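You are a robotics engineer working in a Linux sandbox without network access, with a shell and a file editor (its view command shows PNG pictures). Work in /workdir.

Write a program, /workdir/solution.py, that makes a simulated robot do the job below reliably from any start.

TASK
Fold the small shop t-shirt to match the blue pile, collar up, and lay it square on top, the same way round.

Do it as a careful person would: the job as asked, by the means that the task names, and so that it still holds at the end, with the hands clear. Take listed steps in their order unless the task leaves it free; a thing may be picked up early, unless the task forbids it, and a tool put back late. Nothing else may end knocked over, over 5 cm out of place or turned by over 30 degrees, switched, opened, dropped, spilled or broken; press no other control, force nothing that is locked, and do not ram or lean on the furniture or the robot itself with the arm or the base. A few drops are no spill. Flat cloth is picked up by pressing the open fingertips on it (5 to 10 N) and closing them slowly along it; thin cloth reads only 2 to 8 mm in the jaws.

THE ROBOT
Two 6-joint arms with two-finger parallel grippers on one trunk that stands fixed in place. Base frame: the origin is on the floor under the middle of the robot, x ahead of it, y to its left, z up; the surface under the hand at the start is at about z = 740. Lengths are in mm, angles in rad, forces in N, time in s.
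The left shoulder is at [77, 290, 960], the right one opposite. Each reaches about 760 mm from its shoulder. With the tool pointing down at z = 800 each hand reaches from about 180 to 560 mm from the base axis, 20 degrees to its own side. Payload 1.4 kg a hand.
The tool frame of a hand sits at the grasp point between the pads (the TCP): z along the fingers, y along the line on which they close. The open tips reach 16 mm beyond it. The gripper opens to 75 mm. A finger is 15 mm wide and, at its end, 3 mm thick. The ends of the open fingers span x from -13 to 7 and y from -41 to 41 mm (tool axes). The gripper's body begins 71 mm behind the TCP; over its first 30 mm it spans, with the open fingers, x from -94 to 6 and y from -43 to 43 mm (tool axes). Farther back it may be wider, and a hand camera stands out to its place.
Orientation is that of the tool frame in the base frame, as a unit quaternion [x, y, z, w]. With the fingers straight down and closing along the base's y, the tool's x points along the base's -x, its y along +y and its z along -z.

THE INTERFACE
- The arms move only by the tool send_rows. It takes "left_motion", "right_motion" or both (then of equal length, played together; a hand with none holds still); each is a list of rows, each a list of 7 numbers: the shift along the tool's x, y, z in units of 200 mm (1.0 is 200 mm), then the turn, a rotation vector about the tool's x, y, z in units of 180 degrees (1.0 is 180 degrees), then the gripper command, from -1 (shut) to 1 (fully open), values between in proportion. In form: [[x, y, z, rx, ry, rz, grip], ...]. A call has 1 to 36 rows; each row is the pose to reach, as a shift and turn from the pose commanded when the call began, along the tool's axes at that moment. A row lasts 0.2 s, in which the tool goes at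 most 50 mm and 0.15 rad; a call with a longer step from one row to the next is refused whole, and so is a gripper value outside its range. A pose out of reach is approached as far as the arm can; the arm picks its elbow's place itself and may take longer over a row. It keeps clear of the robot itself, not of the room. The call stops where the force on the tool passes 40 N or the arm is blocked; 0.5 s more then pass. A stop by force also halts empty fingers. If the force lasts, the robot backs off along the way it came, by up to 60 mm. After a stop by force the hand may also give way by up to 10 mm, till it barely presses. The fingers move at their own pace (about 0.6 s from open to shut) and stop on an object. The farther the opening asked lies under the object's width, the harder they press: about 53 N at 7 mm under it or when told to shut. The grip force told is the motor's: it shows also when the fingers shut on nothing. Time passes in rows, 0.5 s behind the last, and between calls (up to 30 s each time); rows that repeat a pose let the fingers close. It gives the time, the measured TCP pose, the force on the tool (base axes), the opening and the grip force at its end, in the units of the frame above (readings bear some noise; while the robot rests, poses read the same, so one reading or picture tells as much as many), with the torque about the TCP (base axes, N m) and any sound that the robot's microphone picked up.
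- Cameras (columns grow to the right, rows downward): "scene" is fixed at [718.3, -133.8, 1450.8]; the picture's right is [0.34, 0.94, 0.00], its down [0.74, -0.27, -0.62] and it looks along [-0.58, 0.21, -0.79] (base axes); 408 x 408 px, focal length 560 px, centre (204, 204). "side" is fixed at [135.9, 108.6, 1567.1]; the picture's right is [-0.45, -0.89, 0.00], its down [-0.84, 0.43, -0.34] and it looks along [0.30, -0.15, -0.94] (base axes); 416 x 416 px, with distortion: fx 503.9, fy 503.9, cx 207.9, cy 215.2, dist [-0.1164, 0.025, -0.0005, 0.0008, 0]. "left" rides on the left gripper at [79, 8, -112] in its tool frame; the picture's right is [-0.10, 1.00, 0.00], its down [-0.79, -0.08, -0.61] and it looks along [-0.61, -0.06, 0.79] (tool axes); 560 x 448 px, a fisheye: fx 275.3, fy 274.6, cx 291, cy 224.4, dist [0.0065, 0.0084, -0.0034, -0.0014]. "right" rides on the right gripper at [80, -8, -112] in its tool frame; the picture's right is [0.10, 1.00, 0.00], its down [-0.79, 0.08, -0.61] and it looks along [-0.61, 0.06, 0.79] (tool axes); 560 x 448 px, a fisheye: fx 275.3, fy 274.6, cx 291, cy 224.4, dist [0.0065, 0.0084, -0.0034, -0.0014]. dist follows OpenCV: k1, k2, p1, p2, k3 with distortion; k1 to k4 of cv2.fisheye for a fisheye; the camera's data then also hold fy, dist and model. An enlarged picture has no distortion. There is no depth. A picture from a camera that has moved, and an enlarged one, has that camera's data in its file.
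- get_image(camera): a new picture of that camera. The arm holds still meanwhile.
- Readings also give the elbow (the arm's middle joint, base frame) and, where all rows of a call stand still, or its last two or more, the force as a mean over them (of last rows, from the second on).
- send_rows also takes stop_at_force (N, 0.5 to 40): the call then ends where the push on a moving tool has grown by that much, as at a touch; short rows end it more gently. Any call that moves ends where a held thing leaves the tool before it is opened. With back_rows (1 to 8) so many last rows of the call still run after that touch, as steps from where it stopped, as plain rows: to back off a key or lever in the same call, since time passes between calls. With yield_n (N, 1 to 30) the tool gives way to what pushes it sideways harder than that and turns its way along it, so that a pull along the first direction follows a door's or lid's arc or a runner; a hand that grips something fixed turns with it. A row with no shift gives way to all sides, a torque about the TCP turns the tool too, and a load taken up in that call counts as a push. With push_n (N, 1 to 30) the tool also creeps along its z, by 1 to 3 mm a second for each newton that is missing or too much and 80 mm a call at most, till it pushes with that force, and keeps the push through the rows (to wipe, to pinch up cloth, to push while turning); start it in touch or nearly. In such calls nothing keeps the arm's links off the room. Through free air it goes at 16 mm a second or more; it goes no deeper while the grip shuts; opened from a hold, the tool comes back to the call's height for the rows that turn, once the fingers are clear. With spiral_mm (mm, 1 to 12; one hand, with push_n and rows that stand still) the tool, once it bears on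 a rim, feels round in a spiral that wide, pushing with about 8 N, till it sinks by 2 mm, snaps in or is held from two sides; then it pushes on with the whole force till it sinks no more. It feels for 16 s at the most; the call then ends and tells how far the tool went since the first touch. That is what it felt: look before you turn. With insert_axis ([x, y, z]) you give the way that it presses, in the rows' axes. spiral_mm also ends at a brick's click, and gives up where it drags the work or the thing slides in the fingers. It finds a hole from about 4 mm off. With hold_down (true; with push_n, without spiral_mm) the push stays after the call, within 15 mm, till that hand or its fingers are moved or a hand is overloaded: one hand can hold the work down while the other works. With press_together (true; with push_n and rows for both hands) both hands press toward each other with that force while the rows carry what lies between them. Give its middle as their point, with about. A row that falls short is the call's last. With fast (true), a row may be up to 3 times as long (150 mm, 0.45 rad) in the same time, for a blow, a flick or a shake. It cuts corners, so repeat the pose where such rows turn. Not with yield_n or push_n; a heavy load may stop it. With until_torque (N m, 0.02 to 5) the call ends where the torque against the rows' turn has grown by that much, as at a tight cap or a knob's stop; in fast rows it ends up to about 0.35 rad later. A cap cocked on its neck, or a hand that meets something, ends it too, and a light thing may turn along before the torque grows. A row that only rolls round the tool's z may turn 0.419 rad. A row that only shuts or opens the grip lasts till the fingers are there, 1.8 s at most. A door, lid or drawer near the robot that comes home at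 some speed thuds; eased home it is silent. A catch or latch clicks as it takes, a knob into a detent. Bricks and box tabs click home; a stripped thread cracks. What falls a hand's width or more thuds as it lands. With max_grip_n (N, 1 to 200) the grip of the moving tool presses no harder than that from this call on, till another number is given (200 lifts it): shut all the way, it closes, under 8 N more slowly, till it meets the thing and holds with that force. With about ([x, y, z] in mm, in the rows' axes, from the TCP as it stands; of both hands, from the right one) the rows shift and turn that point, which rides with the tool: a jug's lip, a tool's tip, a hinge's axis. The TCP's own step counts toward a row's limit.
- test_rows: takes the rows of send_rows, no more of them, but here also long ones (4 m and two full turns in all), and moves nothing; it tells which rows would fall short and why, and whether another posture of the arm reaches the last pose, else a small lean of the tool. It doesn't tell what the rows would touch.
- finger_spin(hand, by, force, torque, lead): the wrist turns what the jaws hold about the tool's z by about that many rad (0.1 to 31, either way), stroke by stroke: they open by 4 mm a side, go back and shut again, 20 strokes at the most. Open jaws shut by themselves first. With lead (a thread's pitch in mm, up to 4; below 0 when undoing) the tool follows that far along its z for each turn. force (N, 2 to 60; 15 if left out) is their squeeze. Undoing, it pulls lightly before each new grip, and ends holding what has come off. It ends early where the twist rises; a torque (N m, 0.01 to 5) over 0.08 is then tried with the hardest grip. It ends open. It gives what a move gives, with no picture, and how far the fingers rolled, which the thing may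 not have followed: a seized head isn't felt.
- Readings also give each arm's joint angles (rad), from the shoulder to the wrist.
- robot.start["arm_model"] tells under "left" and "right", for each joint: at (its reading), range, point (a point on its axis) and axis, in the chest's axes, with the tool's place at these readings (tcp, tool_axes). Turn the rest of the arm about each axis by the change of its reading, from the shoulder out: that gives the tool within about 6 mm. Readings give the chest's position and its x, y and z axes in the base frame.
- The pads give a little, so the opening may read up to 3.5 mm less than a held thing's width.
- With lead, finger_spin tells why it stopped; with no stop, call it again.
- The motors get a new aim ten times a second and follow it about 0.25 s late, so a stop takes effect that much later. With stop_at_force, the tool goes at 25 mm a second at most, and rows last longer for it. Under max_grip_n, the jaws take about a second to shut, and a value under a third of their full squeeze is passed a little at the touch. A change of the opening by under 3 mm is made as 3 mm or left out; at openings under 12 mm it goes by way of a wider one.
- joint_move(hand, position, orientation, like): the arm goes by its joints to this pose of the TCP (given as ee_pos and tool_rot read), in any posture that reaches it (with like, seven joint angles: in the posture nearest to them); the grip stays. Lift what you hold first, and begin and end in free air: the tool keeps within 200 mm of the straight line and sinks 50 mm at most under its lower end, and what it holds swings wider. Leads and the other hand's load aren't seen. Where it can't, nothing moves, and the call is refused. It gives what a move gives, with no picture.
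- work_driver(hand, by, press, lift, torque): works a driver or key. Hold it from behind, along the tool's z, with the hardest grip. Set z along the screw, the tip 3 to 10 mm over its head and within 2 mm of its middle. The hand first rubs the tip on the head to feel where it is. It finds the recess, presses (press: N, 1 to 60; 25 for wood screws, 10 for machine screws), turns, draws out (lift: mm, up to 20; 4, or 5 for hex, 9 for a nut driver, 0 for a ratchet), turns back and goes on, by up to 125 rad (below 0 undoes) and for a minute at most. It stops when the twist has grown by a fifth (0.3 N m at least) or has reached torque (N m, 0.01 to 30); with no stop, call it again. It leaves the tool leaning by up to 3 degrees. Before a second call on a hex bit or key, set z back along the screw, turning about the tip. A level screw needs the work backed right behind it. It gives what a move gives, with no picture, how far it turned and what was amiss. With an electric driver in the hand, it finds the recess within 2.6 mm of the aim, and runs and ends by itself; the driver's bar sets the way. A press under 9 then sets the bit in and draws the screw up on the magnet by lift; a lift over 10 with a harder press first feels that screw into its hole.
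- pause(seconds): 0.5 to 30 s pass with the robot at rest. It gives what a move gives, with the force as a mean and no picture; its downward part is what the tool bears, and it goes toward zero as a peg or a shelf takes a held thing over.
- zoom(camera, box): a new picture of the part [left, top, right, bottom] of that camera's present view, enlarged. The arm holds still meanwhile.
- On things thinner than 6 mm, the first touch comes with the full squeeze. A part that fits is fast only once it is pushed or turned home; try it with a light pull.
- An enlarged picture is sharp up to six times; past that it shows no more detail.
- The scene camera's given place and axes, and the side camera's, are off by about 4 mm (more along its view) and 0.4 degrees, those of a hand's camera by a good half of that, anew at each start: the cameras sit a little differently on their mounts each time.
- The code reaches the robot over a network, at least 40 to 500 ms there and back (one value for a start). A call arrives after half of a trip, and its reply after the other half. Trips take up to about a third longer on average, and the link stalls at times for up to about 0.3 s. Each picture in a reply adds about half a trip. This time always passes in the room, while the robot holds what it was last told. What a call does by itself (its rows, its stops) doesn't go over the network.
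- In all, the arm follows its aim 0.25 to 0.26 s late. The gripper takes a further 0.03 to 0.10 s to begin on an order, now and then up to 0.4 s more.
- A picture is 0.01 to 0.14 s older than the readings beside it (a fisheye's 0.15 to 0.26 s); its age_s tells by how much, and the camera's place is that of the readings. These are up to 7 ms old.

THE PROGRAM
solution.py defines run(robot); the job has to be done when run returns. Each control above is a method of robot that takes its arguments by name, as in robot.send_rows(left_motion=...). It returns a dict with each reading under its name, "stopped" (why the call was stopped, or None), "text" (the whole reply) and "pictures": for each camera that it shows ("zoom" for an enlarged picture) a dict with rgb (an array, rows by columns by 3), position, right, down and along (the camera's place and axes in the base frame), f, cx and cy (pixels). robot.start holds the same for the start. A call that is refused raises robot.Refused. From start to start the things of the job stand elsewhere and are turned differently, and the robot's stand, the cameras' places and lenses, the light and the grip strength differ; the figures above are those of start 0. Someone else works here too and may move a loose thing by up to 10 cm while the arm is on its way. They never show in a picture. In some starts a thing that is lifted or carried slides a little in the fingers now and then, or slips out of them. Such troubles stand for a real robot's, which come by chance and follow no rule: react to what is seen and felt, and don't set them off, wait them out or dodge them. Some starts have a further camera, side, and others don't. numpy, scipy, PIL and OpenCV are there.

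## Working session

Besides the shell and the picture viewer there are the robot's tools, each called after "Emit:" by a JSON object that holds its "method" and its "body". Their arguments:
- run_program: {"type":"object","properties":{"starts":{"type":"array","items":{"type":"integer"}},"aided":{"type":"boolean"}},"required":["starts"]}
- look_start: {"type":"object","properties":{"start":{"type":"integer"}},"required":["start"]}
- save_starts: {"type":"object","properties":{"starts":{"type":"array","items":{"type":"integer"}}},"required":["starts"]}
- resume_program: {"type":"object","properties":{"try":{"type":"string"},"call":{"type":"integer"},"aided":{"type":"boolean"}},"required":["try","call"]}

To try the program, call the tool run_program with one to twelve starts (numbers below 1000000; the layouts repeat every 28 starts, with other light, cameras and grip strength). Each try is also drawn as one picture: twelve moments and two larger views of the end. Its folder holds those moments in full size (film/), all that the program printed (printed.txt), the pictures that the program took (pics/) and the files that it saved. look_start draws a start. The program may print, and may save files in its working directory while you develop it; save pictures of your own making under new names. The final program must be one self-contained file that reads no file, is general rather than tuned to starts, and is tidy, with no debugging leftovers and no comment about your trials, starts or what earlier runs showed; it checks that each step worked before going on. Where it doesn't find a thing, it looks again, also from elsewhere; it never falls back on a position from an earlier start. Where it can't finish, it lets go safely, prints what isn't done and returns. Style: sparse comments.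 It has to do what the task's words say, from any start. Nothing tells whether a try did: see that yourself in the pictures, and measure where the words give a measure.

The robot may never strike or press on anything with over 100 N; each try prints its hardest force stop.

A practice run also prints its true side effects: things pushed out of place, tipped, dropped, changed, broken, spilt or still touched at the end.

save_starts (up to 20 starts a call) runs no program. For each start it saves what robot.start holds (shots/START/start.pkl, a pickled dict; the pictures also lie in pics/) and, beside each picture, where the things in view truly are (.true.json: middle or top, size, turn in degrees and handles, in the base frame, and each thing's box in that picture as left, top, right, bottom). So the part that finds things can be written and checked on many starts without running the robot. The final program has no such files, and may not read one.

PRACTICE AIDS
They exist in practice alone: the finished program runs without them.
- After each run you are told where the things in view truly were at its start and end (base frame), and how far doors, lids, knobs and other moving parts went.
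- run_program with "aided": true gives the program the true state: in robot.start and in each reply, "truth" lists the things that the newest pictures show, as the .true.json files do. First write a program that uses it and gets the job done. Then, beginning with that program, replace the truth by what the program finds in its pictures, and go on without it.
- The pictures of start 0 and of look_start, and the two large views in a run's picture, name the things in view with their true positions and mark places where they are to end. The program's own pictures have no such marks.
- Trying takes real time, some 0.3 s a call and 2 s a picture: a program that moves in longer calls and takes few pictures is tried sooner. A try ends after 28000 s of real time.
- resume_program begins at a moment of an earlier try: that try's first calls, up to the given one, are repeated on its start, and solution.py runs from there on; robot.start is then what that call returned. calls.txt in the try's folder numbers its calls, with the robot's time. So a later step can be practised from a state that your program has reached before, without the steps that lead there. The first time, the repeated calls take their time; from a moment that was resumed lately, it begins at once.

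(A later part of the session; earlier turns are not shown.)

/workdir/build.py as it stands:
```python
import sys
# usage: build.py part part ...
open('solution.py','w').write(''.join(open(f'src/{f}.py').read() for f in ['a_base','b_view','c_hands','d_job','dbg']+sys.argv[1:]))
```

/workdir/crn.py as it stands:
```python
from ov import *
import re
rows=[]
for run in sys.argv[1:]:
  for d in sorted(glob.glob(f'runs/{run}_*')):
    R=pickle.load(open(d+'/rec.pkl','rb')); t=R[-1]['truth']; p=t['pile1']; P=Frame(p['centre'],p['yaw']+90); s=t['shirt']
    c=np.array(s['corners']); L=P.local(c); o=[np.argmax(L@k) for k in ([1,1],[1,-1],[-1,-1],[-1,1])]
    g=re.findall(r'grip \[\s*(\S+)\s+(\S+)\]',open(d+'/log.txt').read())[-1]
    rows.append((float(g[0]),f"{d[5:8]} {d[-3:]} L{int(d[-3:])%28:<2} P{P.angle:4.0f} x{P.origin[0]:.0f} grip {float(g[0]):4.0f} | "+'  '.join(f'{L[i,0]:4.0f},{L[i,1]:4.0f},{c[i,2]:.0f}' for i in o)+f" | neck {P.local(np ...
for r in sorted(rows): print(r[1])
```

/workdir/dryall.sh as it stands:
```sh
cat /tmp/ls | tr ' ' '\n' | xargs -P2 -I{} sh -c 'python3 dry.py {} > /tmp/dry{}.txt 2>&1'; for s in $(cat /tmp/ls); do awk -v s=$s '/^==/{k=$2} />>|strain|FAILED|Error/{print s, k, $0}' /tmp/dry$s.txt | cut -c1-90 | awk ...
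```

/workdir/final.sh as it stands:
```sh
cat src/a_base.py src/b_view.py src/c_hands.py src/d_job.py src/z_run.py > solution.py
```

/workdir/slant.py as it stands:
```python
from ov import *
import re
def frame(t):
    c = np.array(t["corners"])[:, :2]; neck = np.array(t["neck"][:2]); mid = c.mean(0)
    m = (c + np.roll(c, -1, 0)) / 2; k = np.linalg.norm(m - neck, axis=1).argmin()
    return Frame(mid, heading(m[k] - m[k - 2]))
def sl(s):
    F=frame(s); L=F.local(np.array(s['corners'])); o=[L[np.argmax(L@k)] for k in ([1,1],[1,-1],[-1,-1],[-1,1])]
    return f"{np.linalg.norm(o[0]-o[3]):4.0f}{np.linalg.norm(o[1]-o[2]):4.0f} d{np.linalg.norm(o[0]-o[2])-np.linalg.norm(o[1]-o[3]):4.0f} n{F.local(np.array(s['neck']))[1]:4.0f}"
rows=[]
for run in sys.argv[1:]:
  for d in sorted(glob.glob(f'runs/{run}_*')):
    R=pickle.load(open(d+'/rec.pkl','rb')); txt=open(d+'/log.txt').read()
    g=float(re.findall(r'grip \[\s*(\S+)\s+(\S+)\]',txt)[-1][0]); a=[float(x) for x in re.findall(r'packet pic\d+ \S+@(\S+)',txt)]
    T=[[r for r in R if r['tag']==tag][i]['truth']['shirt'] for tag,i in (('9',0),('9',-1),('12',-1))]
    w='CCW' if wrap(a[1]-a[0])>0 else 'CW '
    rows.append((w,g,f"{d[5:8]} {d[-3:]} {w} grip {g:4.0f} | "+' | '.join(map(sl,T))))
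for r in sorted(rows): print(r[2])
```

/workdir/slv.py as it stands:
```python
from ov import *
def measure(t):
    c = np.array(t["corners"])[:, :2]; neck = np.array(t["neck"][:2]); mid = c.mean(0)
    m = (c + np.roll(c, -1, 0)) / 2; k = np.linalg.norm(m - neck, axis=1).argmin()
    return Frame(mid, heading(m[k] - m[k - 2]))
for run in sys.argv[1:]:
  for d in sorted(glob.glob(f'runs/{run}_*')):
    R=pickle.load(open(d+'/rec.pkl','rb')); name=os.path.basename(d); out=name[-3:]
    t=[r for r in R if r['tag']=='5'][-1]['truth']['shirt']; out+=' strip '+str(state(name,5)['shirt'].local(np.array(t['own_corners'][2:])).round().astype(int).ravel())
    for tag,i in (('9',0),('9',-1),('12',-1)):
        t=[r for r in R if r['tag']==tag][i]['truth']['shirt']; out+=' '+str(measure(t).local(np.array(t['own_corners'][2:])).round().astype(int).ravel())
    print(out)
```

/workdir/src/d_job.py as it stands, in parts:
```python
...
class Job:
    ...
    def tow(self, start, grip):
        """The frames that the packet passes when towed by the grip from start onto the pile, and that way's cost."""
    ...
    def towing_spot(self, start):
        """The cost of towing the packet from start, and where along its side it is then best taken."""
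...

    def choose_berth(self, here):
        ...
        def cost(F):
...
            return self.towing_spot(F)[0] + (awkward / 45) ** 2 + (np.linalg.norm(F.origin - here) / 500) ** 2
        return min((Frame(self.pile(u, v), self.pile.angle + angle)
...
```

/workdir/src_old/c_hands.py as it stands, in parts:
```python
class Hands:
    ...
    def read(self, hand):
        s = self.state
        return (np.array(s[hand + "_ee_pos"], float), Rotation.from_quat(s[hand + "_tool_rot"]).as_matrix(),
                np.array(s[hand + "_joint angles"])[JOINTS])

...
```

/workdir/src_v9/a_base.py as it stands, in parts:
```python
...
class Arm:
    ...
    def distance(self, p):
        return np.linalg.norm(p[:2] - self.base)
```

View /workdir/v/t.png

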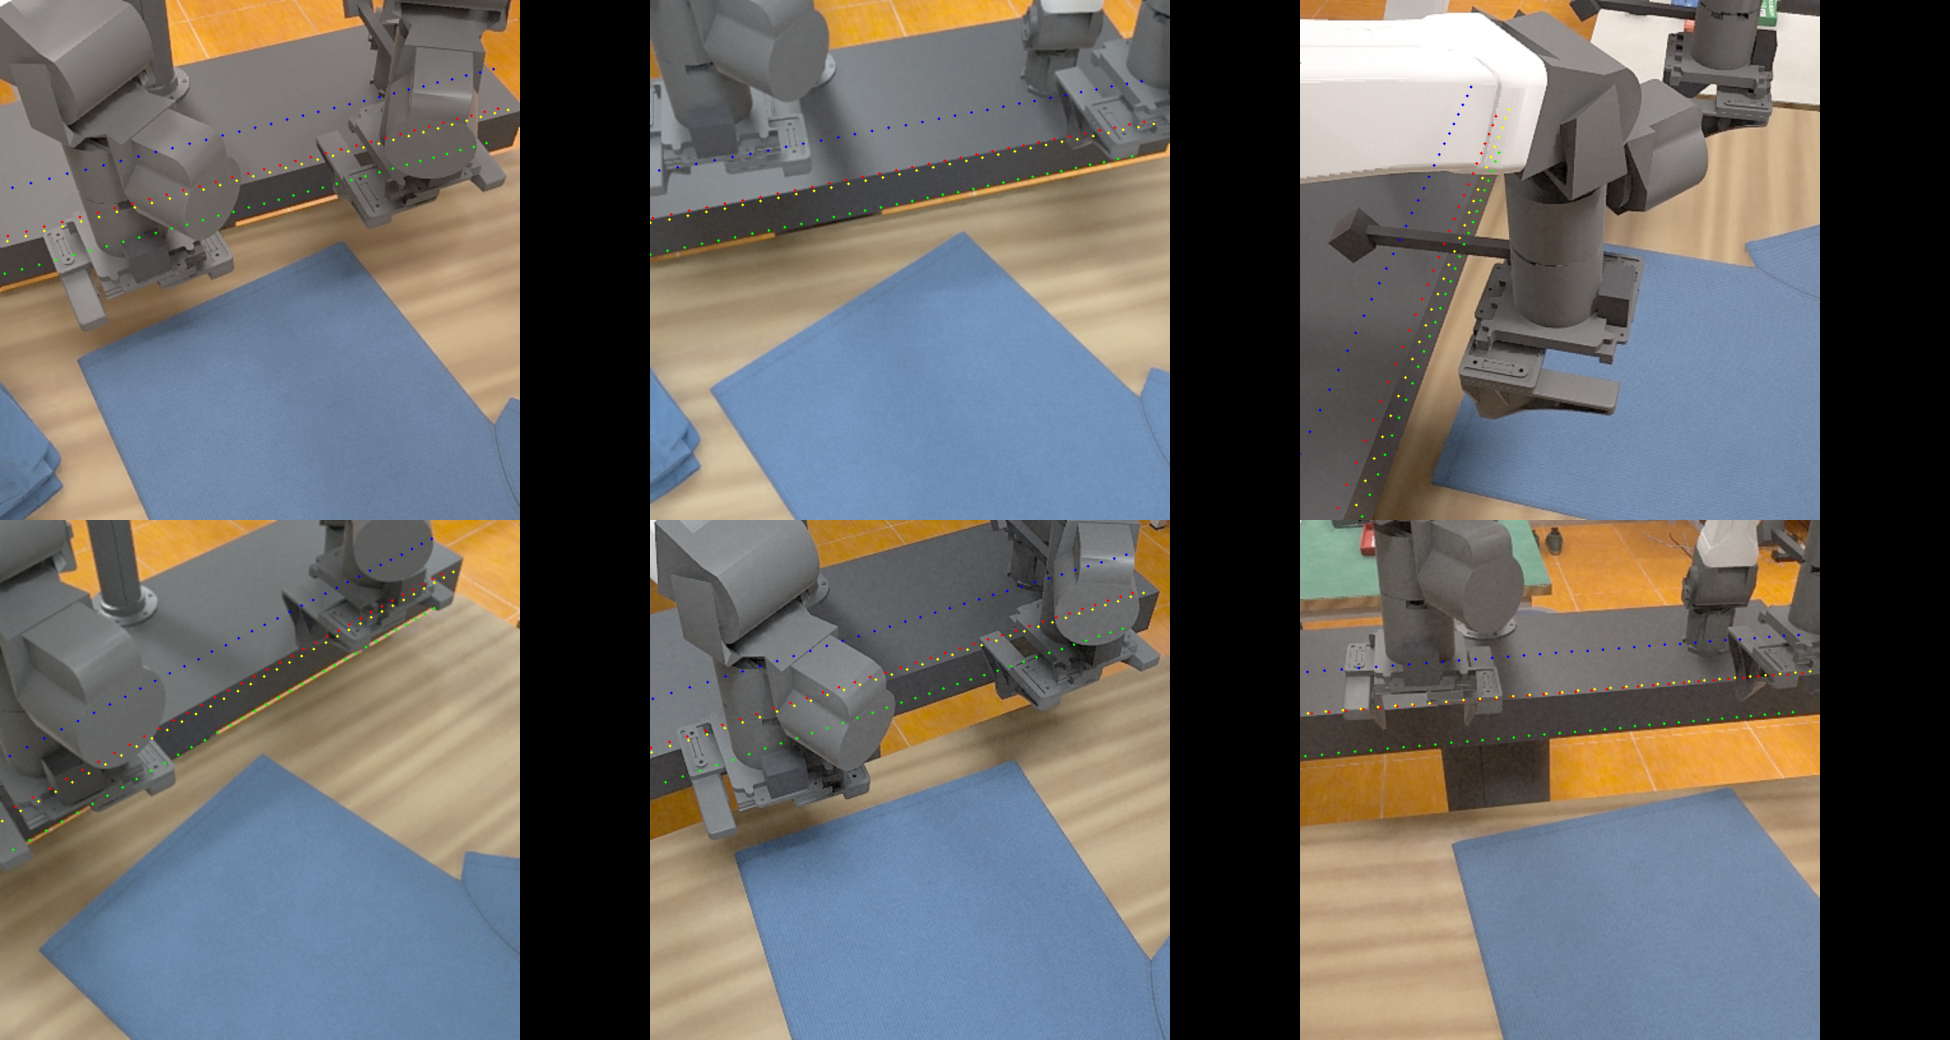

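```bash
cd /workdir && python3 - <<'E'
p='src/d_job.py'; s=open(p).read()
s=s.replace('''        return min((self.tow(start, np.array([u, -68]))[1] + (u / 30) ** 2, u) for u in range(-40, 21, 10))
''','''        def cost(u):
            cramped = max(312 - start(u, -115)[0], 0)  # the hand's camera comes near the trunk
            return self.tow(start, np.array([u, -68]))[1] + (u / 30) ** 2 + (cramped / 15) ** 2
        return min((cost(u), u) for u in range(-40, 21, 10))
''')
s=s.replace('''            awkward = max(315 - F.origin[0], self.arms["right"].distance(F(0, -100)) - 485, 0)
            return self.towing_spot(F)[0] + (awkward / 45) ** 2''','''            far = max(self.arms["right"].distance(F(0, -100)) - 485, 0)
            return self.towing_spot(F)[0] + (far / 45) ** 2''')
open(p,'w').write(s)
E
grep -n "far / 45" -B3 -A4 src/d_job.py; python3 berth2.py | tail -21
```

```text
325-        """The place, not far from here, from which the packet is best towed onto the pile."""
326-        def cost(F):
327-            far = max(self.arms["right"].distance(F(0, -100)) - 485, 0)
328:            return self.towing_spot(F)[0] + (far / 45) ** 2 + (np.linalg.norm(F.origin - here) / 500) ** 2
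329-        return min((Frame(self.pile(u, v), self.pile.angle + angle)
330-                    for u in range(-120, 241, 30) for v in (320, 360, 400) for angle in (-36, -24, -12, 0)), key=cost)
331-
332-    def turn_round(self):
26 pile (371, -593) -17 berth [ 459. -202.]  -17 [-30. 400.] cost 0.00   0 | direct 0.05   0      shift 142 reach 392 strain 0 0 near 236 gripx 359 dmin 355 bend 0.04 0.03
 4 pile (469, -550) -13 berth [ 530. -154.]  -13 [-30. 400.] cost 0.00   0 | direct 0.18  10      shift 123 reach 405 strain 0 0 near 312 gripx 444 dmin 402 bend 0.05 0.03
11 pile (338, -439) -11 berth [385. -41.]  -11 [-30. 400.] cost 0.00   0 | direct 0.03   0      shift  35 reach 378 strain 0 0 near 211 gripx 333 dmin 290 bend 0.03 0.02
16 pile (440, -368)  -8 berth [466.  32.]   -8 [-30. 400.] cost 0.00   0 | direct 0.02   0      shift  34 reach 462 strain 0 0 near 318 gripx 439 dmin 386 bend 0.03 0.02
 6 pile (378, -468)  -3 berth [369. -67.]   -3 [-30. 400.] cost 0.00   0 | direct 0.13 -10      shift  42 reach 365 strain 0 0 near 264 gripx 373 dmin 327 bend 0.03 0.02
 9 pile (354, -467)  -3 berth [345. -66.]   -3 [-30. 400.] cost 0.00   0 | direct 0.12 -10      shift  62 reach 366 strain 0 0 near 240 gripx 349 dmin 304 bend 0.02 0.01
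 8 pile (442, -535)   2 berth [ 398. -136.]    2 [-30. 400.] cost 0.00   0 | direct 0.02   0      shift  76 reach 372 strain 0 0 near 279 gripx 402 dmin 354 bend 0.03 0.02
12 pile (414, -458)   3 berth [363. -60.]    3 [-30. 400.] cost 0.00   0 | direct 0.11 -10      shift  49 reach 378 strain 0 0 near 278 gripx 394 dmin 347 bend 0.01 0.01
13 pile (482, -500)   3 berth [ 431. -102.]    3 [-30. 400.] cost 0.00   0 | direct 0.01   0      shift  42 reach 402 strain 0 0 near 309 gripx 435 dmin 391 bend 0.02 0.01
21 pile (332, -329)   6 berth [320.  72.]    6 [ 30. 400.] cost 0.15 -10 | direct 0.70 -20 DRAW shift  85 reach 379 strain 0 0 near 193 gripx 317 dmin 265 bend 0.04 0.02
 7 pile (553, -400)   8 berth [468.  -8.]    8 [-30. 400.] cost 0.00   0 | direct 0.00   0      shift  42 reach 466 strain 0 0 near 320 gripx 459 dmin 454 bend 0.01 0.01
 5 pile (371, -360)   9 berth [338.  40.]    9 [ 30. 400.] cost 0.15 -10 | direct 0.56 -20 DRAW shift  69 reach 373 strain 0 0 near 206 gripx 339 dmin 297 bend 0.04 0.02
24 pile (373, -378)   9 berth [317. -22.]   -3 [ -0. 360.] cost 0.10   0 | direct 0.48 -20 DRAW shift 112 reach 311 strain 0 0 near 194 gripx 313 dmin 282 bend 0.05 0.04
10 pile (410, -412)  11 berth [334. -19.]   -1 [ -0. 400.] cost 0.07   0 | direct 0.34 -10 DRAW shift  76 reach 329 strain 0 0 near 215 gripx 332 dmin 305 bend 0.04 0.04
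17 pile (375, -475)  12 berth [321. -78.]   12 [ 30. 400.] cost 0.15 -10 | direct 0.73 -20 DRAW shift  85 reach 299 strain 0 0 near 185 gripx 326 dmin 281 bend 0.04 0.02
18 pile (316, -448)  13 berth [314. -38.]   13 [ 90. 400.] cost 0.56 -20 | direct 1.51 -30 DRAW shift  89 reach 303 strain 0 0 near 176 gripx 301 dmin 241 bend 0.07 0.04
23 pile (336, -504)  16 berth [ 305. -180.]   16 [ 60. 320.] cost 0.48 -20 | direct 1.50 -30 DRAW shift 153 reach 252 strain 0 0 near 164 gripx 305 dmin 248 bend 0.03 0.02
 1 pile (424, -450)  20 berth [ 329. -101.]    8 [ 30. 360.] cost 0.15 -10 | direct 0.70 -20 DRAW shift 108 reach 290 strain 0 0 near 199 gripx 329 dmin 294 bend 0.06 0.02
 0 pile (320, -364)  24 berth [294.  62.]   24 [150. 400.] cost 1.20 -30 | direct 2.91 -40 DRAW shift 106 reach 359 strain 0 0 near 145 gripx 291 dmin 238 bend 0.09 0.05
 2 pile (336, -332)  26 berth [313.  57.]   14 [150. 360.] cost 1.25 -30 | direct 2.56 -40 DRAW shift  96 reach 357 strain 0 0 near 173 gripx 298 dmin 252 bend 0.08 0.07
14 pile (424, -470)  29 berth [ 321. -161.]    5 [ 60. 320.] cost 0.50 -10 | direct 1.31 -30 DRAW shift 144 reach 262 strain 0 0 near 196 gripx 317 dmin 267 bend 0.09 0.09
```

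```bash
cd /workdir && python3 build.py f1; sh dryall.sh 2>&1 | tail -40
```

```text
(no output)
```

Emit:
{"method": "run_program", "body": {"starts": [672,674,677,686,690,695,673,693,689,682,696,697], "aided": true}}

```text
start 672: the program ran to its end; ended at 448 s after 270 calls; force stops 0; side effects: none; picture: runs/078_start672/film.png
truly, at the start (base frame, mm): small shop t-shirt middle [484.0, 31.0, 742.0], its own corners (two of the hem, then the upper outer ends) [[255.0, -188.0, 742.0], [200.0, 172.0, 743.0], [568.0, 322.0, 743.0], [651.0, -221.0, 743.0]], the middle of its top edge [705.0, 65.0, 742.0], 100% lying open; folded blue t-shirt middle [320.0, -361.0, 771.0], turned -67.0 degrees; folded blue t-shirt middle [327.0, -352.0, 750.0], turned -69.0 degrees
truly, at the end (base frame, mm): small shop t-shirt middle [321.0, -384.0, 793.0], its own corners (two of the hem, then the upper outer ends) [[413.0, -313.0, 792.0], [405.0, -375.0, 796.0], [373.0, -441.0, 797.0], [366.0, -367.0, 790.0]], the middle of its top edge [425.0, -342.0, 789.0], 28% lying open; folded blue t-shirt middle [320.0, -362.0, 771.0], turned -67.0 degrees; folded blue t-shirt middle [327.0, -352.0, 750.0], turned -69.0 degrees; red pack middle [413.0, 820.0, 751.0], turned 0.0 degrees
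failed see that it lies square Failed(Missed('the shirt does not lie square on the pile'))

start 674: the program ran to its end; ended at 433 s after 266 calls; force stops 0; side effects: none; picture: runs/078_start674/film.png
truly, at the start (base frame, mm): small shop t-shirt middle [491.0, 86.0, 742.0], its own corners (two of the hem, then the upper outer ends) [[321.0, -181.0, 742.0], [182.0, 156.0, 743.0], [504.0, 389.0, 743.0], [714.0, -119.0, 743.0]], the middle of its top edge [698.0, 172.0, 742.0], 100% lying open; folded blue t-shirt middle [336.0, -332.0, 771.0], turned -64.0 degrees; folded blue t-shirt middle [343.0, -324.0, 750.0], turned -67.0 degrees
truly, at the end (base frame, mm): small shop t-shirt middle [337.0, -327.0, 795.0], its own corners (two of the hem, then the upper outer ends) [[406.0, -241.0, 791.0], [435.0, -326.0, 787.0], [381.0, -307.0, 786.0], [356.0, -355.0, 792.0]], the middle of its top edge [440.0, -280.0, 788.0], 27% lying open; folded blue t-shirt middle [336.0, -332.0, 771.0], turned -64.0 degrees; folded blue t-shirt middle [343.0, -324.0, 750.0], turned -67.0 degrees

start 677: the program ran to its end; ended at 455 s after 282 calls; force stops 0; side effects: none; picture: runs/078_start677/film.png
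truly, at the start (base frame, mm): small shop t-shirt middle [461.0, 80.0, 742.0], its own corners (two of the hem, then the upper outer ends) [[216.0, -122.0, 742.0], [188.0, 241.0, 743.0], [566.0, 363.0, 743.0], [609.0, -184.0, 743.0]], the middle of its top edge [684.0, 98.0, 742.0], 100% lying open; folded blue t-shirt middle [371.0, -360.0, 771.0], turned -81.0 degrees; folded blue t-shirt middle [382.0, -348.0, 750.0], turned -84.0 degrees
truly, at the end (base frame, mm): small shop t-shirt middle [375.0, -375.0, 792.0], its own corners (two of the hem, then the upper outer ends) [[326.0, -270.0, 792.0], [398.0, -256.0, 791.0], [385.0, -334.0, 786.0], [381.0, -385.0, 803.0]], the middle of its top edge [351.0, -263.0, 801.0], 27% lying open; folded blue t-shirt middle [371.0, -360.0, 771.0], turned -81.0 degrees; folded blue t-shirt middle [382.0, -348.0, 750.0], turned -84.0 degrees
failed see that it lies square Failed(Missed("the shirt's print does not lie over the pile's"))

start 686: the program ran to its end; ended at 414 s after 259 calls; force stops 0; side effects: none; picture: runs/078_start686/film.png
truly, at the start (base frame, mm): small shop t-shirt middle [496.0, 23.0, 742.0], its own corners (two of the hem, then the upper outer ends) [[224.0, -140.0, 742.0], [250.0, 224.0, 743.0], [643.0, 288.0, 743.0], [602.0, -260.0, 743.0]], the middle of its top edge [719.0, 7.0, 742.0], 100% lying open; folded blue t-shirt middle [423.0, -468.0, 771.0], turned -61.0 degrees; folded blue t-shirt middle [430.0, -459.0, 750.0], turned -64.0 degrees
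truly, at the end (base frame, mm): small shop t-shirt middle [413.0, -471.0, 795.0], its own corners (two of the hem, then the upper outer ends) [[504.0, -372.0, 793.0], [499.0, -459.0, 784.0], [436.0, -487.0, 789.0], [424.0, -417.0, 791.0]], the middle of its top edge [513.0, -435.0, 788.0], 27% lying open; folded blue t-shirt middle [423.0, -468.0, 771.0], turned -61.0 degrees; folded blue t-shirt middle [430.0, -459.0, 750.0], turned -64.0 degrees; red pack middle [463.0, 770.0, 751.0], turned 0.0 degrees

start 690: the program ran to its end; ended at 460 s after 278 calls; force stops 0; side effects: none; picture: runs/078_start690/film.png
truly, at the start (base frame, mm): small shop t-shirt middle [459.0, 114.0, 742.0], its own corners (two of the hem, then the upper outer ends) [[189.0, -53.0, 742.0], [211.0, 311.0, 743.0], [602.0, 380.0, 743.0], [569.0, -168.0, 743.0]], the middle of its top edge [682.0, 100.0, 742.0], 100% lying open
truly, at the end (base frame, mm): small shop t-shirt middle [313.0, -455.0, 794.0], its own corners (two of the hem, then the upper outer ends) [[410.0, -395.0, 792.0], [415.0, -464.0, 796.0], [325.0, -423.0, 788.0], [332.0, -477.0, 791.0]], the middle of its top edge [422.0, -424.0, 789.0], 27% lying open; folded blue t-shirt middle [316.0, -448.0, 771.0], turned -77.0 degrees; folded blue t-shirt middle [327.0, -435.0, 750.0], turned -80.0 degrees

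start 695: the program ran to its end; ended at 450 s after 318 calls; force stops 1, the hardest at 40 N; side effects: none; picture: runs/078_start695/film.png
truly, at the start (base frame, mm): small shop t-shirt middle [479.0, -91.0, 742.0], its own corners (two of the hem, then the upper outer ends) [[255.0, -316.0, 742.0], [191.0, 43.0, 743.0], [556.0, 201.0, 743.0], [652.0, -340.0, 743.0]], the middle of its top edge [699.0, -53.0, 742.0], 100% lying open; folded blue t-shirt middle [336.0, -504.0, 771.0], turned -74.0 degrees; folded blue t-shirt middle [345.0, -491.0, 750.0], turned -77.0 degrees
truly, at the end (base frame, mm): small shop t-shirt middle [331.0, -513.0, 794.0], its own corners (two of the hem, then the upper outer ends) [[431.0, -440.0, 789.0], [430.0, -526.0, 788.0], [377.0, -477.0, 787.0], [356.0, -538.0, 792.0]], the middle of its top edge [432.0, -474.0, 786.0], 27% lying open; folded blue t-shirt middle [336.0, -504.0, 771.0], turned -74.0 degrees; folded blue t-shirt middle [345.0, -491.0, 750.0], turned -77.0 degrees; red pack middle [413.0, 720.0, 751.0], turned 0.0 degrees; laptop charger middle [298.0, 815.0, 753.0], turned -90.0 degrees; blue mouse middle [383.0, 815.0, 754.0], turned -90.0 degrees

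start 673: the program ran to its end; ended at 392 s after 270 calls; force stops 0; side effects: none; picture: runs/078_start673/film.png
truly, at the start (base frame, mm): small shop t-shirt middle [505.0, -23.0, 742.0], its own corners (two of the hem, then the upper outer ends) [[236.0, -192.0, 742.0], [255.0, 172.0, 743.0], [646.0, 244.0, 743.0], [617.0, -304.0, 743.0]], the middle of its top edge [729.0, -35.0, 742.0], 100% lying open; folded blue t-shirt middle [424.0, -450.0, 771.0], turned -70.0 degrees; folded blue t-shirt middle [433.0, -438.0, 750.0], turned -73.0 degrees
truly, at the end (base frame, mm): small shop t-shirt middle [421.0, -455.0, 795.0], its own corners (two of the hem, then the upper outer ends) [[515.0, -382.0, 790.0], [520.0, -458.0, 792.0], [458.0, -431.0, 793.0], [423.0, -463.0, 791.0]], the middle of its top edge [534.0, -430.0, 784.0], 28% lying open; folded blue t-shirt middle [424.0, -450.0, 771.0], turned -70.0 degrees; folded blue t-shirt middle [433.0, -438.0, 750.0], turned -73.0 degrees; red pack middle [463.0, 770.0, 751.0], turned 0.0 degrees

start 693: the program ran to its end; ended at 467 s after 272 calls; force stops 0; side effects: none; picture: runs/078_start693/film.png
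truly, at the start (base frame, mm): small shop t-shirt middle [520.0, 116.0, 742.0], its own corners (two of the hem, then the upper outer ends) [[341.0, -146.0, 742.0], [213.0, 196.0, 743.0], [543.0, 418.0, 743.0], [735.0, -96.0, 743.0]], the middle of its top edge [730.0, 195.0, 742.0], 100% lying open; folded blue t-shirt middle [332.0, -329.0, 771.0], turned -84.0 degrees; folded blue t-shirt middle [344.0, -320.0, 750.0], turned -86.0 degrees
truly, at the end (base frame, mm): small shop t-shirt middle [332.0, -331.0, 795.0], its own corners (two of the hem, then the upper outer ends) [[441.0, -283.0, 794.0], [401.0, -354.0, 783.0], [380.0, -375.0, 805.0], [375.0, -262.0, 791.0]], the middle of its top edge [434.0, -316.0, 788.0], 26% lying open; folded blue t-shirt middle [332.0, -329.0, 771.0], turned -84.0 degrees; folded blue t-shirt middle [344.0, -320.0, 750.0], turned -86.0 degrees

start 689: the program ran to its end; ended at 399 s after 258 calls; force stops 0; side effects: none; picture: runs/078_start689/film.png
truly, at the start (base frame, mm): small shop t-shirt middle [487.0, 41.0, 742.0], its own corners (two of the hem, then the upper outer ends) [[226.0, -140.0, 742.0], [229.0, 225.0, 743.0], [616.0, 315.0, 743.0], [612.0, -234.0, 743.0]], the middle of its top edge [711.0, 39.0, 742.0], 100% lying open; folded blue t-shirt middle [374.0, -472.0, 771.0], turned -79.0 degrees; folded blue t-shirt middle [385.0, -459.0, 750.0], turned -81.0 degrees
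truly, at the end (base frame, mm): small shop t-shirt middle [376.0, -481.0, 793.0], its own corners (two of the hem, then the upper outer ends) [[477.0, -428.0, 792.0], [478.0, -513.0, 783.0], [430.0, -478.0, 788.0], [408.0, -521.0, 797.0]], the middle of its top edge [488.0, -462.0, 786.0], 27% lying open; folded blue t-shirt middle [374.0, -472.0, 771.0], turned -79.0 degrees; folded blue t-shirt middle [385.0, -459.0, 750.0], turned -81.0 degrees; red pack middle [463.0, 770.0, 751.0], turned 0.0 degrees

start 682: the program ran to its end; ended at 392 s after 253 calls; force stops 0; side effects: none; picture: runs/078_start682/film.png
truly, at the start (base frame, mm): small shop t-shirt middle [530.0, 65.0, 742.0], its own corners (two of the hem, then the upper outer ends) [[292.0, -145.0, 742.0], [252.0, 218.0, 743.0], [626.0, 352.0, 743.0], [686.0, -194.0, 743.0]], the middle of its top edge [753.0, 90.0, 742.0], 100% lying open
truly, at the end (base frame, mm): small shop t-shirt middle [407.0, -421.0, 796.0], its own corners (two of the hem, then the upper outer ends) [[505.0, -376.0, 795.0], [475.0, -439.0, 783.0], [443.0, -449.0, 798.0], [443.0, -445.0, 812.0]], the middle of its top edge [514.0, -391.0, 789.0], 26% lying open; folded blue t-shirt middle [411.0, -412.0, 771.0], turned -79.0 degrees; folded blue t-shirt middle [422.0, -399.0, 750.0], turned -81.0 degrees

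start 696: the program ran to its end; ended at 450 s after 277 calls; force stops 0; side effects: none; picture: runs/078_start696/film.png
truly, at the start (base frame, mm): small shop t-shirt middle [500.0, 54.0, 742.0], its own corners (two of the hem, then the upper outer ends) [[264.0, -158.0, 742.0], [220.0, 204.0, 743.0], [592.0, 342.0, 743.0], [659.0, -203.0, 743.0]], the middle of its top edge [722.0, 82.0, 742.0], 100% lying open; folded blue t-shirt middle [373.0, -378.0, 771.0], turned -81.0 degrees; folded blue t-shirt middle [384.0, -366.0, 750.0], turned -83.0 degrees
truly, at the end (base frame, mm): small shop t-shirt middle [368.0, -369.0, 797.0], its own corners (two of the hem, then the upper outer ends) [[459.0, -320.0, 797.0], [461.0, -388.0, 787.0], [412.0, -336.0, 789.0], [333.0, -358.0, 787.0]], the middle of its top edge [456.0, -349.0, 783.0], 26% lying open; folded blue t-shirt middle [373.0, -378.0, 771.0], turned -81.0 degrees; folded blue t-shirt middle [384.0, -366.0, 750.0], turned -83.0 degrees

start 697: the program ran to its end; ended at 441 s after 281 calls; force stops 0; side effects: none; picture: runs/078_start697/film.png
truly, at the start (base frame, mm): small shop t-shirt middle [501.0, 48.0, 742.0], its own corners (two of the hem, then the upper outer ends) [[286.0, -185.0, 742.0], [208.0, 171.0, 743.0], [567.0, 343.0, 743.0], [683.0, -194.0, 743.0]], the middle of its top edge [720.0, 95.0, 742.0], 100% lying open
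truly, at the end (base frame, mm): small shop t-shirt middle [496.0, -422.0, 795.0], its own corners (two of the hem, then the upper outer ends) [[611.0, -441.0, 790.0], [562.0, -496.0, 790.0], [483.0, -504.0, 794.0], [500.0, -473.0, 802.0]], the middle of its top edge [592.0, -474.0, 783.0], 27% lying open; folded blue t-shirt middle [496.0, -420.0, 771.0], turned -118.0 degrees; folded blue t-shirt middle [506.0, -416.0, 750.0], turned -121.0 degrees
```

```bash
cd /workdir; python3 crn.py 078; python3 slant.py 078; python3 slv.py 078; grep -E "MISSED|!!" runs/078_*/log.txt | cut -c1-200; echo; sed -n '/== 8/,$p' runs/078_start677/log.txt | grep -v "^    st" | cut -c1-190 | head -90
```

```text
078 677 L5  P   9 x371 grip  -22 |  108, 100,795    96,-123,788  -103,-122,790   -97, 103,784 | neck [-5. 99.] mid [  2. -15.] top 817
078 672 L0  P  23 x320 grip  -18 |  108,  80,783   102,-112,806  -112,-122,774  -112,  84,798 | neck [104. -23.] mid [ -8. -21.] top 821
078 674 L2  P  26 x336 grip  -16 |  109, 117,775   105, -85,794   -88,-104,788  -109,  99,812 | neck [116.   1.] mid [3. 4.] top 821
078 682 L10 P  11 x411 grip  -16 |  107,  94,793   105, -94,783  -106,-109,791  -108,  92,788 | neck [105.   1.] mid [-6. -8.] top 825
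078 690 L18 P  13 x316 grip  -16 |  108, 108,793   104,-110,807   -92,-115,793  -105,  93,792 | neck [109.  -0.] mid [-4. -6.] top 821
078 693 L21 P   6 x332 grip  -15 |  120,  99,791   111, -82,790  -100,-101,788  -104,  92,799 | neck [103.   2.] mid [-0. -2.] top 822
078 696 L24 P   9 x373 grip  -12 |  106, 116,784    92, -97,792   -97, -89,794  -104,  99,812 | neck [87. 16.] mid [-4. 10.] top 834
078 695 L23 P  16 x336 grip   -9 |  111, 100,787   106,-104,803  -111,-103,790  -118,  88,807 | neck [101.   2.] mid [-7. -7.] top 825
078 686 L14 P  29 x423 grip   -8 |  119, 110,783    72, -99,822  -110,-108,794  -100, 112,788 | neck [ 95. -15.] mid [-10.   2.] top 826
078 689 L17 P  11 x374 grip   -4 |  117,  98,783    96,-114,816  -105,-113,788  -107, 100,791 | neck [114. -12.] mid [ 0. -9.] top 825
078 673 L1  P  20 x424 grip    1 |  114, 100,789    87,-126,796  -107, -98,800  -102, 102,799 | neck [110. -19.] mid [-5. -4.] top 825
078 697 L25 P -28 x496 grip    9 |  119, 100,792   106,-102,793  -103, -92,789  -101, 108,801 | neck [110.  -3.] mid [ 1. -2.] top 821
078 682 CCW grip  -16 |  214 218 d  -5 n  24 |  213 219 d -16 n  27 |  215 211 d  11 n   1
078 693 CCW grip  -15 |  212 212 d -11 n  10 |  220 208 d -15 n  34 |  224 212 d  21 n  -5
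078 696 CCW grip  -12 |  219 226 d  -7 n   9 |  216 235 d -24 n  18 |  211 189 d  12 n   6
078 695 CCW grip   -9 |  227 218 d   8 n  17 |  229 213 d -18 n  29 |  230 217 d   5 n   5
078 697 CCW grip    9 |  224 226 d   3 n  13 |  224 224 d  -1 n  16 |  220 209 d  -2 n  -2
078 677 CW  grip  -22 |  220 219 d   1 n   1 |  216 223 d  -4 n  10 |  226 223 d -10 n  10
078 672 CW  grip  -18 |  229 216 d  -5 n   3 |  226 221 d   8 n  -5 |  220 214 d   8 n  -7
078 674 CW  grip  -16 |  226 215 d  -9 n   3 |  223 225 d  -6 n  -3 |  219 195 d  14 n -16
078 690 CW  grip  -16 |  215 219 d  13 n   4 |  214 217 d  19 n  -2 |  214 196 d   9 n   0
078 686 CW  grip   -8 |  227 232 d   2 n  -4 |  224 230 d   9 n -15 |  220 182 d  44 n -20
078 689 CW  grip   -4 |  226 214 d  -6 n  13 |  221 218 d  -2 n   8 |  224 200 d  10 n  -3
078 673 CW  grip    1 |  215 216 d  11 n   6 |  220 210 d   8 n  -1 |  216 196 d   0 n  -5
672 strip [385 -50 386  35] [ 15 -62  22 -11] [ 13 -66  29 -14] [ 20 -76  44  -6]
673 strip [393 -37 374  25] [38 13 -6 -3] [40 15 -5 -5] [40 15 -3 -6]
674 strip [386 -43 370  29] [ 53  -5  -6 -29] [ 46  -9 -11 -31] [ 46  -8   0 -36]
677 strip [382 -52 374  38] [ 36 -16 -18   0] [ 37 -17 -12  -5] [ 34 -16 -16  -6]
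682 strip [392 -46 390  47] [ 21 -31  18 -30] [ 25 -29  28 -28] [ 23 -39  24 -36]
686 strip [379 -37 378  38] [ -4 -17  14  42] [ -2 -20  22  40] [  7 -27  31  40]
689 strip [396 -38 392  55] [ 53  -7  18 -44] [ 53  -6  20 -45] [ 54  -9  24 -47]
690 strip [390 -47 386  47] [ 13  31  -2 -28] [ 15  26   0 -27] [ 12  28   4 -26]
693 strip [381 -54 370  31] [ 38 -35  35  52] [ 43 -31  35  60] [ 33 -55  46  57]
695 strip [407 -44 394  40] [ 54  28   6 -31] [ 47  34  14 -27] [ 50  18  12 -34]
696 strip [389 -51 378  31] [ 48  34 -35   8] [ 46  31 -40  11] [ 46  27 -35  19]
697 strip [379 -43 385  52] [ 25 -71  10 -44] [ 31 -73  25 -41] [ 26 -83  25 -47]
runs/078_start672/log.txt:  MISSED the shirt does not lie square on the pile
runs/078_start672/log.txt:  MISSED the shirt does not lie square on the pile
runs/078_start672/log.txt:  MISSED the shirt does not lie square on the pile
runs/078_start677/log.txt:  MISSED a pose was out of reach
runs/078_start677/log.txt:  MISSED the shirt's print does not lie over the pile's
runs/078_start677/log.txt:  MISSED the shirt's print does not lie over the pile's
runs/078_start677/log.txt:  MISSED the shirt's print does not lie over the pile's
runs/078_start695/log.txt:  !! 271 stopped in row 2 (right hand): the force on the tool passed its limit at 40 N (the readings are from after the stop); the commanded pose is now the measured one
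runs/078_start695/log.txt:  MISSED stopped in row 2 (right hand): the force on the tool passed its limit at 40 N (the readings are from after the stop); th

== 8 find the pile's collar
  search (366,-360)@14.0 0.78
  print [-58.2   6.5]
-- 8 call 139 t=217/1215 pics 49 shirt (14,3)@11.7 packet (415,83)@186.9 pile (363,-364)@6.1
== 9 turn the shirt round
  search (414,90)@186.9 0.91
  packet pic53 (413,91)@187.6 [230.4 216.1]
   true (412,88)@-173.2 size 220x210 neck [100.   1.] hem [107.  39. 108. -43.] z 753 top 784
  berth (299,-49)@6.1 (np.float64(0.013542184890052815), 0)
  press  #152 t=236/1320 l tip=[472. 171. 746.] err=[  4.  -2. -22.] cmd=[ -2.   1. -30.] rerr=[-1. -0.  1.] F=[-2.  1. 10.] w=0.0
  press  #152 t=236/1320 r tip=[363.  17. 747.] err=[  4.   8. -21.] cmd=[ -5.  -5. -26.] rerr=[ 3. -0.  0.] F=[-3. -5. 12.] w=0.0
  >> 158 ["left hand out of reach, approached as far as the arm can: row 3 (row 3: the arm would meet the robot's body; short by 4.0 mm and 0.0 rad)"]
  MISSED a pose was out of reach
  slide [(array([342., 152.]), array([4., 3.])), (array([458., -20.]), array([-4., -8.]))]
  CLEAR 
  search (396,54)@163.6 0.86
  packet pic57 (399,53)@159.6 [219.3 226.1]
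   true (401,56)@-110.7 size 219x204 neck [113.  14.] hem [111.  42. 100. -41.] z 751 top 771
  berth (299,-49)@6.1 (np.float64(0.013542184890052815), 0)
  press  #173 t=270/1608 l tip=[355. 135. 747.] err=[  5.  -4. -21.] cmd=[ -4.   3. -18.] rerr=[-2. -1.  0.] F=[-2.  3. 11.] w=0.0
  press  #173 t=270/1608 r tip=[452. -30. 747.] err=[  5.   3. -21.] cmd=[ -5.  -3. -30.] rerr=[ 1. -0. -0.] F=[-1. -1.  7.] w=0.0
  slide [(array([451., 156.]), array([-3.,  3.])), (array([349., -24.]), array([-0., -0.]))]
  search (396,72)@104.5 0.84
  packet pic61 (398,72)@106.6 [215.4 231.6]
   true (400,70)@-163.9 size 220x206 neck [112.  13.] hem [112.  39. 100. -40.] z 751 top 773
  press  #192 t=300/1882 l tip=[364. 136. 746.] err=[  4.  -2. -22.] cmd=[ -4.   2. -20.] rerr=[-2. -0.  0.] F=[-2.  4. 14.] w=0.0
  press  #192 t=300/1882 r tip=[438.   9. 747.] err=[  4.   3. -21.] cmd=[ -4.  -3. -29.] rerr=[ 1. -0. -1.] F=[-4. -3.  7.] w=0.0
  slide [(array([439., 136.]), array([-0.,  5.])), (array([361.,  -4.]), array([ 0., -1.]))]
  search (396,72)@56.4 0.89
  packet pic65 (399,71)@54.9 [220.6 220.4]
   true (400,66)@145.2 size 215x209 neck [110.   7.] hem [108.  40.  99. -42.] z 751 top 770
  press  #210 t=329/2138 l tip=[364. 142. 746.] err=[  6.  -3. -22.] cmd=[ -3.   1. -18.] rerr=[-2. -0.  0.] F=[-3.  2. 12.] w=0.0
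  press  #210 t=329/2138 r tip=[443.   1. 746.] err=[  4.   5. -22.] cmd=[ -6.  -6. -29.] rerr=[ 2. -0. -1.] F=[-1. -0.  8.] w=0.0
  slide [(array([443., 145.]), array([1., 5.])), (array([357., -13.]), array([ 0., -1.]))]
  search (402,72)@2.1 0.86
  packet pic69 (401,72)@3.2 [220.5 228.9]
   true (400,68)@91.6 size 220x210 neck [113.  10.] hem [105.  41. 107. -43.] z 751 top 774
-- 9 call 222 t=346/2318 pics 69 shirt (14,3)@11.7 packet (401,72)@3.2 pile (363,-364)@6.1
== 9.5 draw the shirt up to the pile
-- 9.5 call 222 t=346/2318 pics 69 shirt (14,3)@11.7 packet (401,72)@3.2 pile (363,-364)@6.1
== 10 find the pile again
  search (354,-360)@10.0 0.79
  print [-59.1   6.3]
-- 10 call 228 t=361/2335 pics 72 shirt (14,3)@11.7 packet (401,72)@3.2 pile (363,-363)@7.2
== 11 lay the shirt on the pile
  agree 0.95
  refit pic73 (-30, -100) [377. -30.] -> [0. 7.] -2.3 [224. 227.]
  reach 110
  settle #236 t=371/2347 r tip=[389. -23. 767.] err=[4. 2. 1.] cmd=[-6.  2. -9.] rerr=[ 0. -1. -0.] F=[ 1. -1.  2.] w=49.3
  press  #238 t=373/2359 r tip=[391. -21. 755.] err=[  6.   4. -10.] cmd=[ -8.  -0. -14.] rerr=[ 0. -1. -1.] F=[-1. -3.  6.] w=49.3
  skim  #243 t=379/2390 r tip=[386.  -1. 755.] err=[  1.  24. -11.] cmd=[-3.  7. -7.] rerr=[-0.  0. -1.] F=[-4. -4.  3.] w=49.3
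  close  #244 t=381/2413 r tip=[384.   4. 748.] err=[ -1.  28. -17.] cmd=[-1.  3. -9.] rerr=[ 0.  0. -1.] F=[-3. -3.  5.] w=8.0
  reach 112
  grip [-22. -76.] size [224.3 227. ] before true (401,67)@92.2 size 222x202 neck [114.  10.] hem [106.  41. 107. -43.] z 751 top 777
  carry #248 t=385/2486 r tip=[ 358. -190.  856.] err=[-6.  4. -9.] cmd=[ 6. -4.  9.] rerr=[ 1.  2. -1.] F=[-1.  2. -3.] w=5.1
  creep [-1.  1. -1.] 
  creep [-1.  0.  0.] 
  creep [ 1. -2.  9.] 
  creep [-5.  0.  3.] 
  creep [-0.  4.  1.] 
  creep [0. 1. 1.] 
  creep [ 9. -4.  6.] 
  settle #256 t=397/2611 r tip=[ 365. -448.  799.] err=[ 5. -4. -1.] cmd=[-5. -5. -6.] rerr=[-1. -1.  0.] F=[0. 1. 1.] w=5.1
-- 11 call 258 t=400/2652 pics 79 shirt (14,3)@11.7 packet (405,78)@0.9 pile (363,-363)@7.2
== 12 see that it lies square
  reach 110
  reach 107
  reach 107
  reach 128
  print [ 12.4 -56. ]
  MISSED the shirt's print does not lie over the pile's
  CLEAR 
  reach 111
  reach 99
  reach 106
  reach 128
  print [ 11.1 -63. ]
  MISSED the shirt's print does not lie over the pile's
  CLEAR 
  reach 113
  reach 112
  reach 96
  reach 121
  print [ 12.6 -60.9]
  MISSED the shirt's print does not lie over the pile's
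FAILED Traceback (most recent call last):
  File "solution.py", line 1178, in play
    try: J.attempt(step, recover)
         ~~~~~~~~~^^^^^^^^^^^^^^^
  File "solution.py", line 1101, in attempt
```

```bash
cd /workdir && grep -n -B14 -A14 '!!' runs/078_start695/log.txt | cut -c1-200
```

```text
152-  search (300,-108)@375.6 0.88
153-  packet pic77 (304,-108)@374.1 [233.3 213.8]
154-   true (306,-110)@10.9 size 225x195 neck [107.  27.] hem [106.  33.  97. -23.] z 751 top 779
155--- 9.5 call 246 t=357/2452 pics 77 shirt (78,-106)@12.9 packet (304,-108)@374.1 pile (327,-510)@11.7
156-== 10 find the pile again
157-  search (324,-504)@14.0 0.83
158-  print [-63.5   2.5]
159--- 10 call 253 t=375/2475 pics 80 shirt (78,-106)@12.9 packet (304,-108)@374.1 pile (328,-509)@11.3
160-== 11 lay the shirt on the pile
161-  agree 0.87
162-  refit pic81 (-30, -100) [ 300. -212.] -> [2. 1.] -2.4 [227. 214.]
163-  reach 105
164-  settle #261 t=383/2487 r tip=[ 322. -203.  765.] err=[ 3. -1. -1.] cmd=[-4.  4. -4.] rerr=[-0. -1. -0.] F=[-0.  0.  1.] w=47.3
165-  press  #264 t=386/2505 r tip=[ 322. -201.  755.] err=[  3.   1. -11.] cmd=[ -4.   3. -12.] rerr=[ 0. -1. -1.] F=[-0. -2.  8.] w=47.2
166:  !! 271 stopped in row 2 (right hand): the force on the tool passed its limit at 40 N (the readings are from after the stop); the commanded pose is now the measured one
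167-  MISSED stopped in row 2 (right hand): the force on the tool passed its limit at 40 N (the readings are from after the stop); th
168-  skim stopped in row 2 (right hand): the force on the tool passed its limit at 40 N (the readings are from after the stop); the commanded pose is now the measured one #271 t=393/2557 r tip=[ 320.
169-  grip stopped in row 2 (right hand): the force on the tool passed its limit at 40 N (the readings are from after the stop); the commanded pose is now the measured one size [226.9 213.5] before tr
170-  CLEAR 
171-  search (300,-108)@375.7 0.88
172-  packet pic88 (304,-108)@373.9 [232.6 214.3]
173-   true (306,-110)@10.7 size 225x195 neck [107.  28.] hem [106.  34.  97. -23.] z 751 top 779
174-  agree 0.86
175-  refit pic89 (-30, -100) [ 299. -212.] -> [5. 2.] 1.1 [224. 214.]
176-  reach 104
177-  settle #288 t=410/2601 r tip=[ 324. -201.  766.] err=[ 4. -1. -0.] cmd=[-5.  4. -5.] rerr=[-0. -1. -0.] F=[ 0. -1.  1.] w=49.0
178-  press  #290 t=412/2606 r tip=[ 325. -200.  756.] err=[  5.  -1. -10.] cmd=[ -6.   3. -12.] rerr=[-0. -1.  0.] F=[-1. -3.  8.] w=49.0
179-  skim  #297 t=418/2628 r tip=[ 319. -173.  756.] err=[ -1.  26. -10.] cmd=[-9. 11. -2.] rerr=[-1. -2.  1.] F=[ 2. -1.  0.] w=49.0
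180-  close  #298 t=420/2662 r tip=[ 313. -165.  753.] err=[ -7.  35. -13.] cmd=[-4.  2. -9.] rerr=[ 1. -0.  0.] F=[ 0. -2.  4.] w=8.3
```

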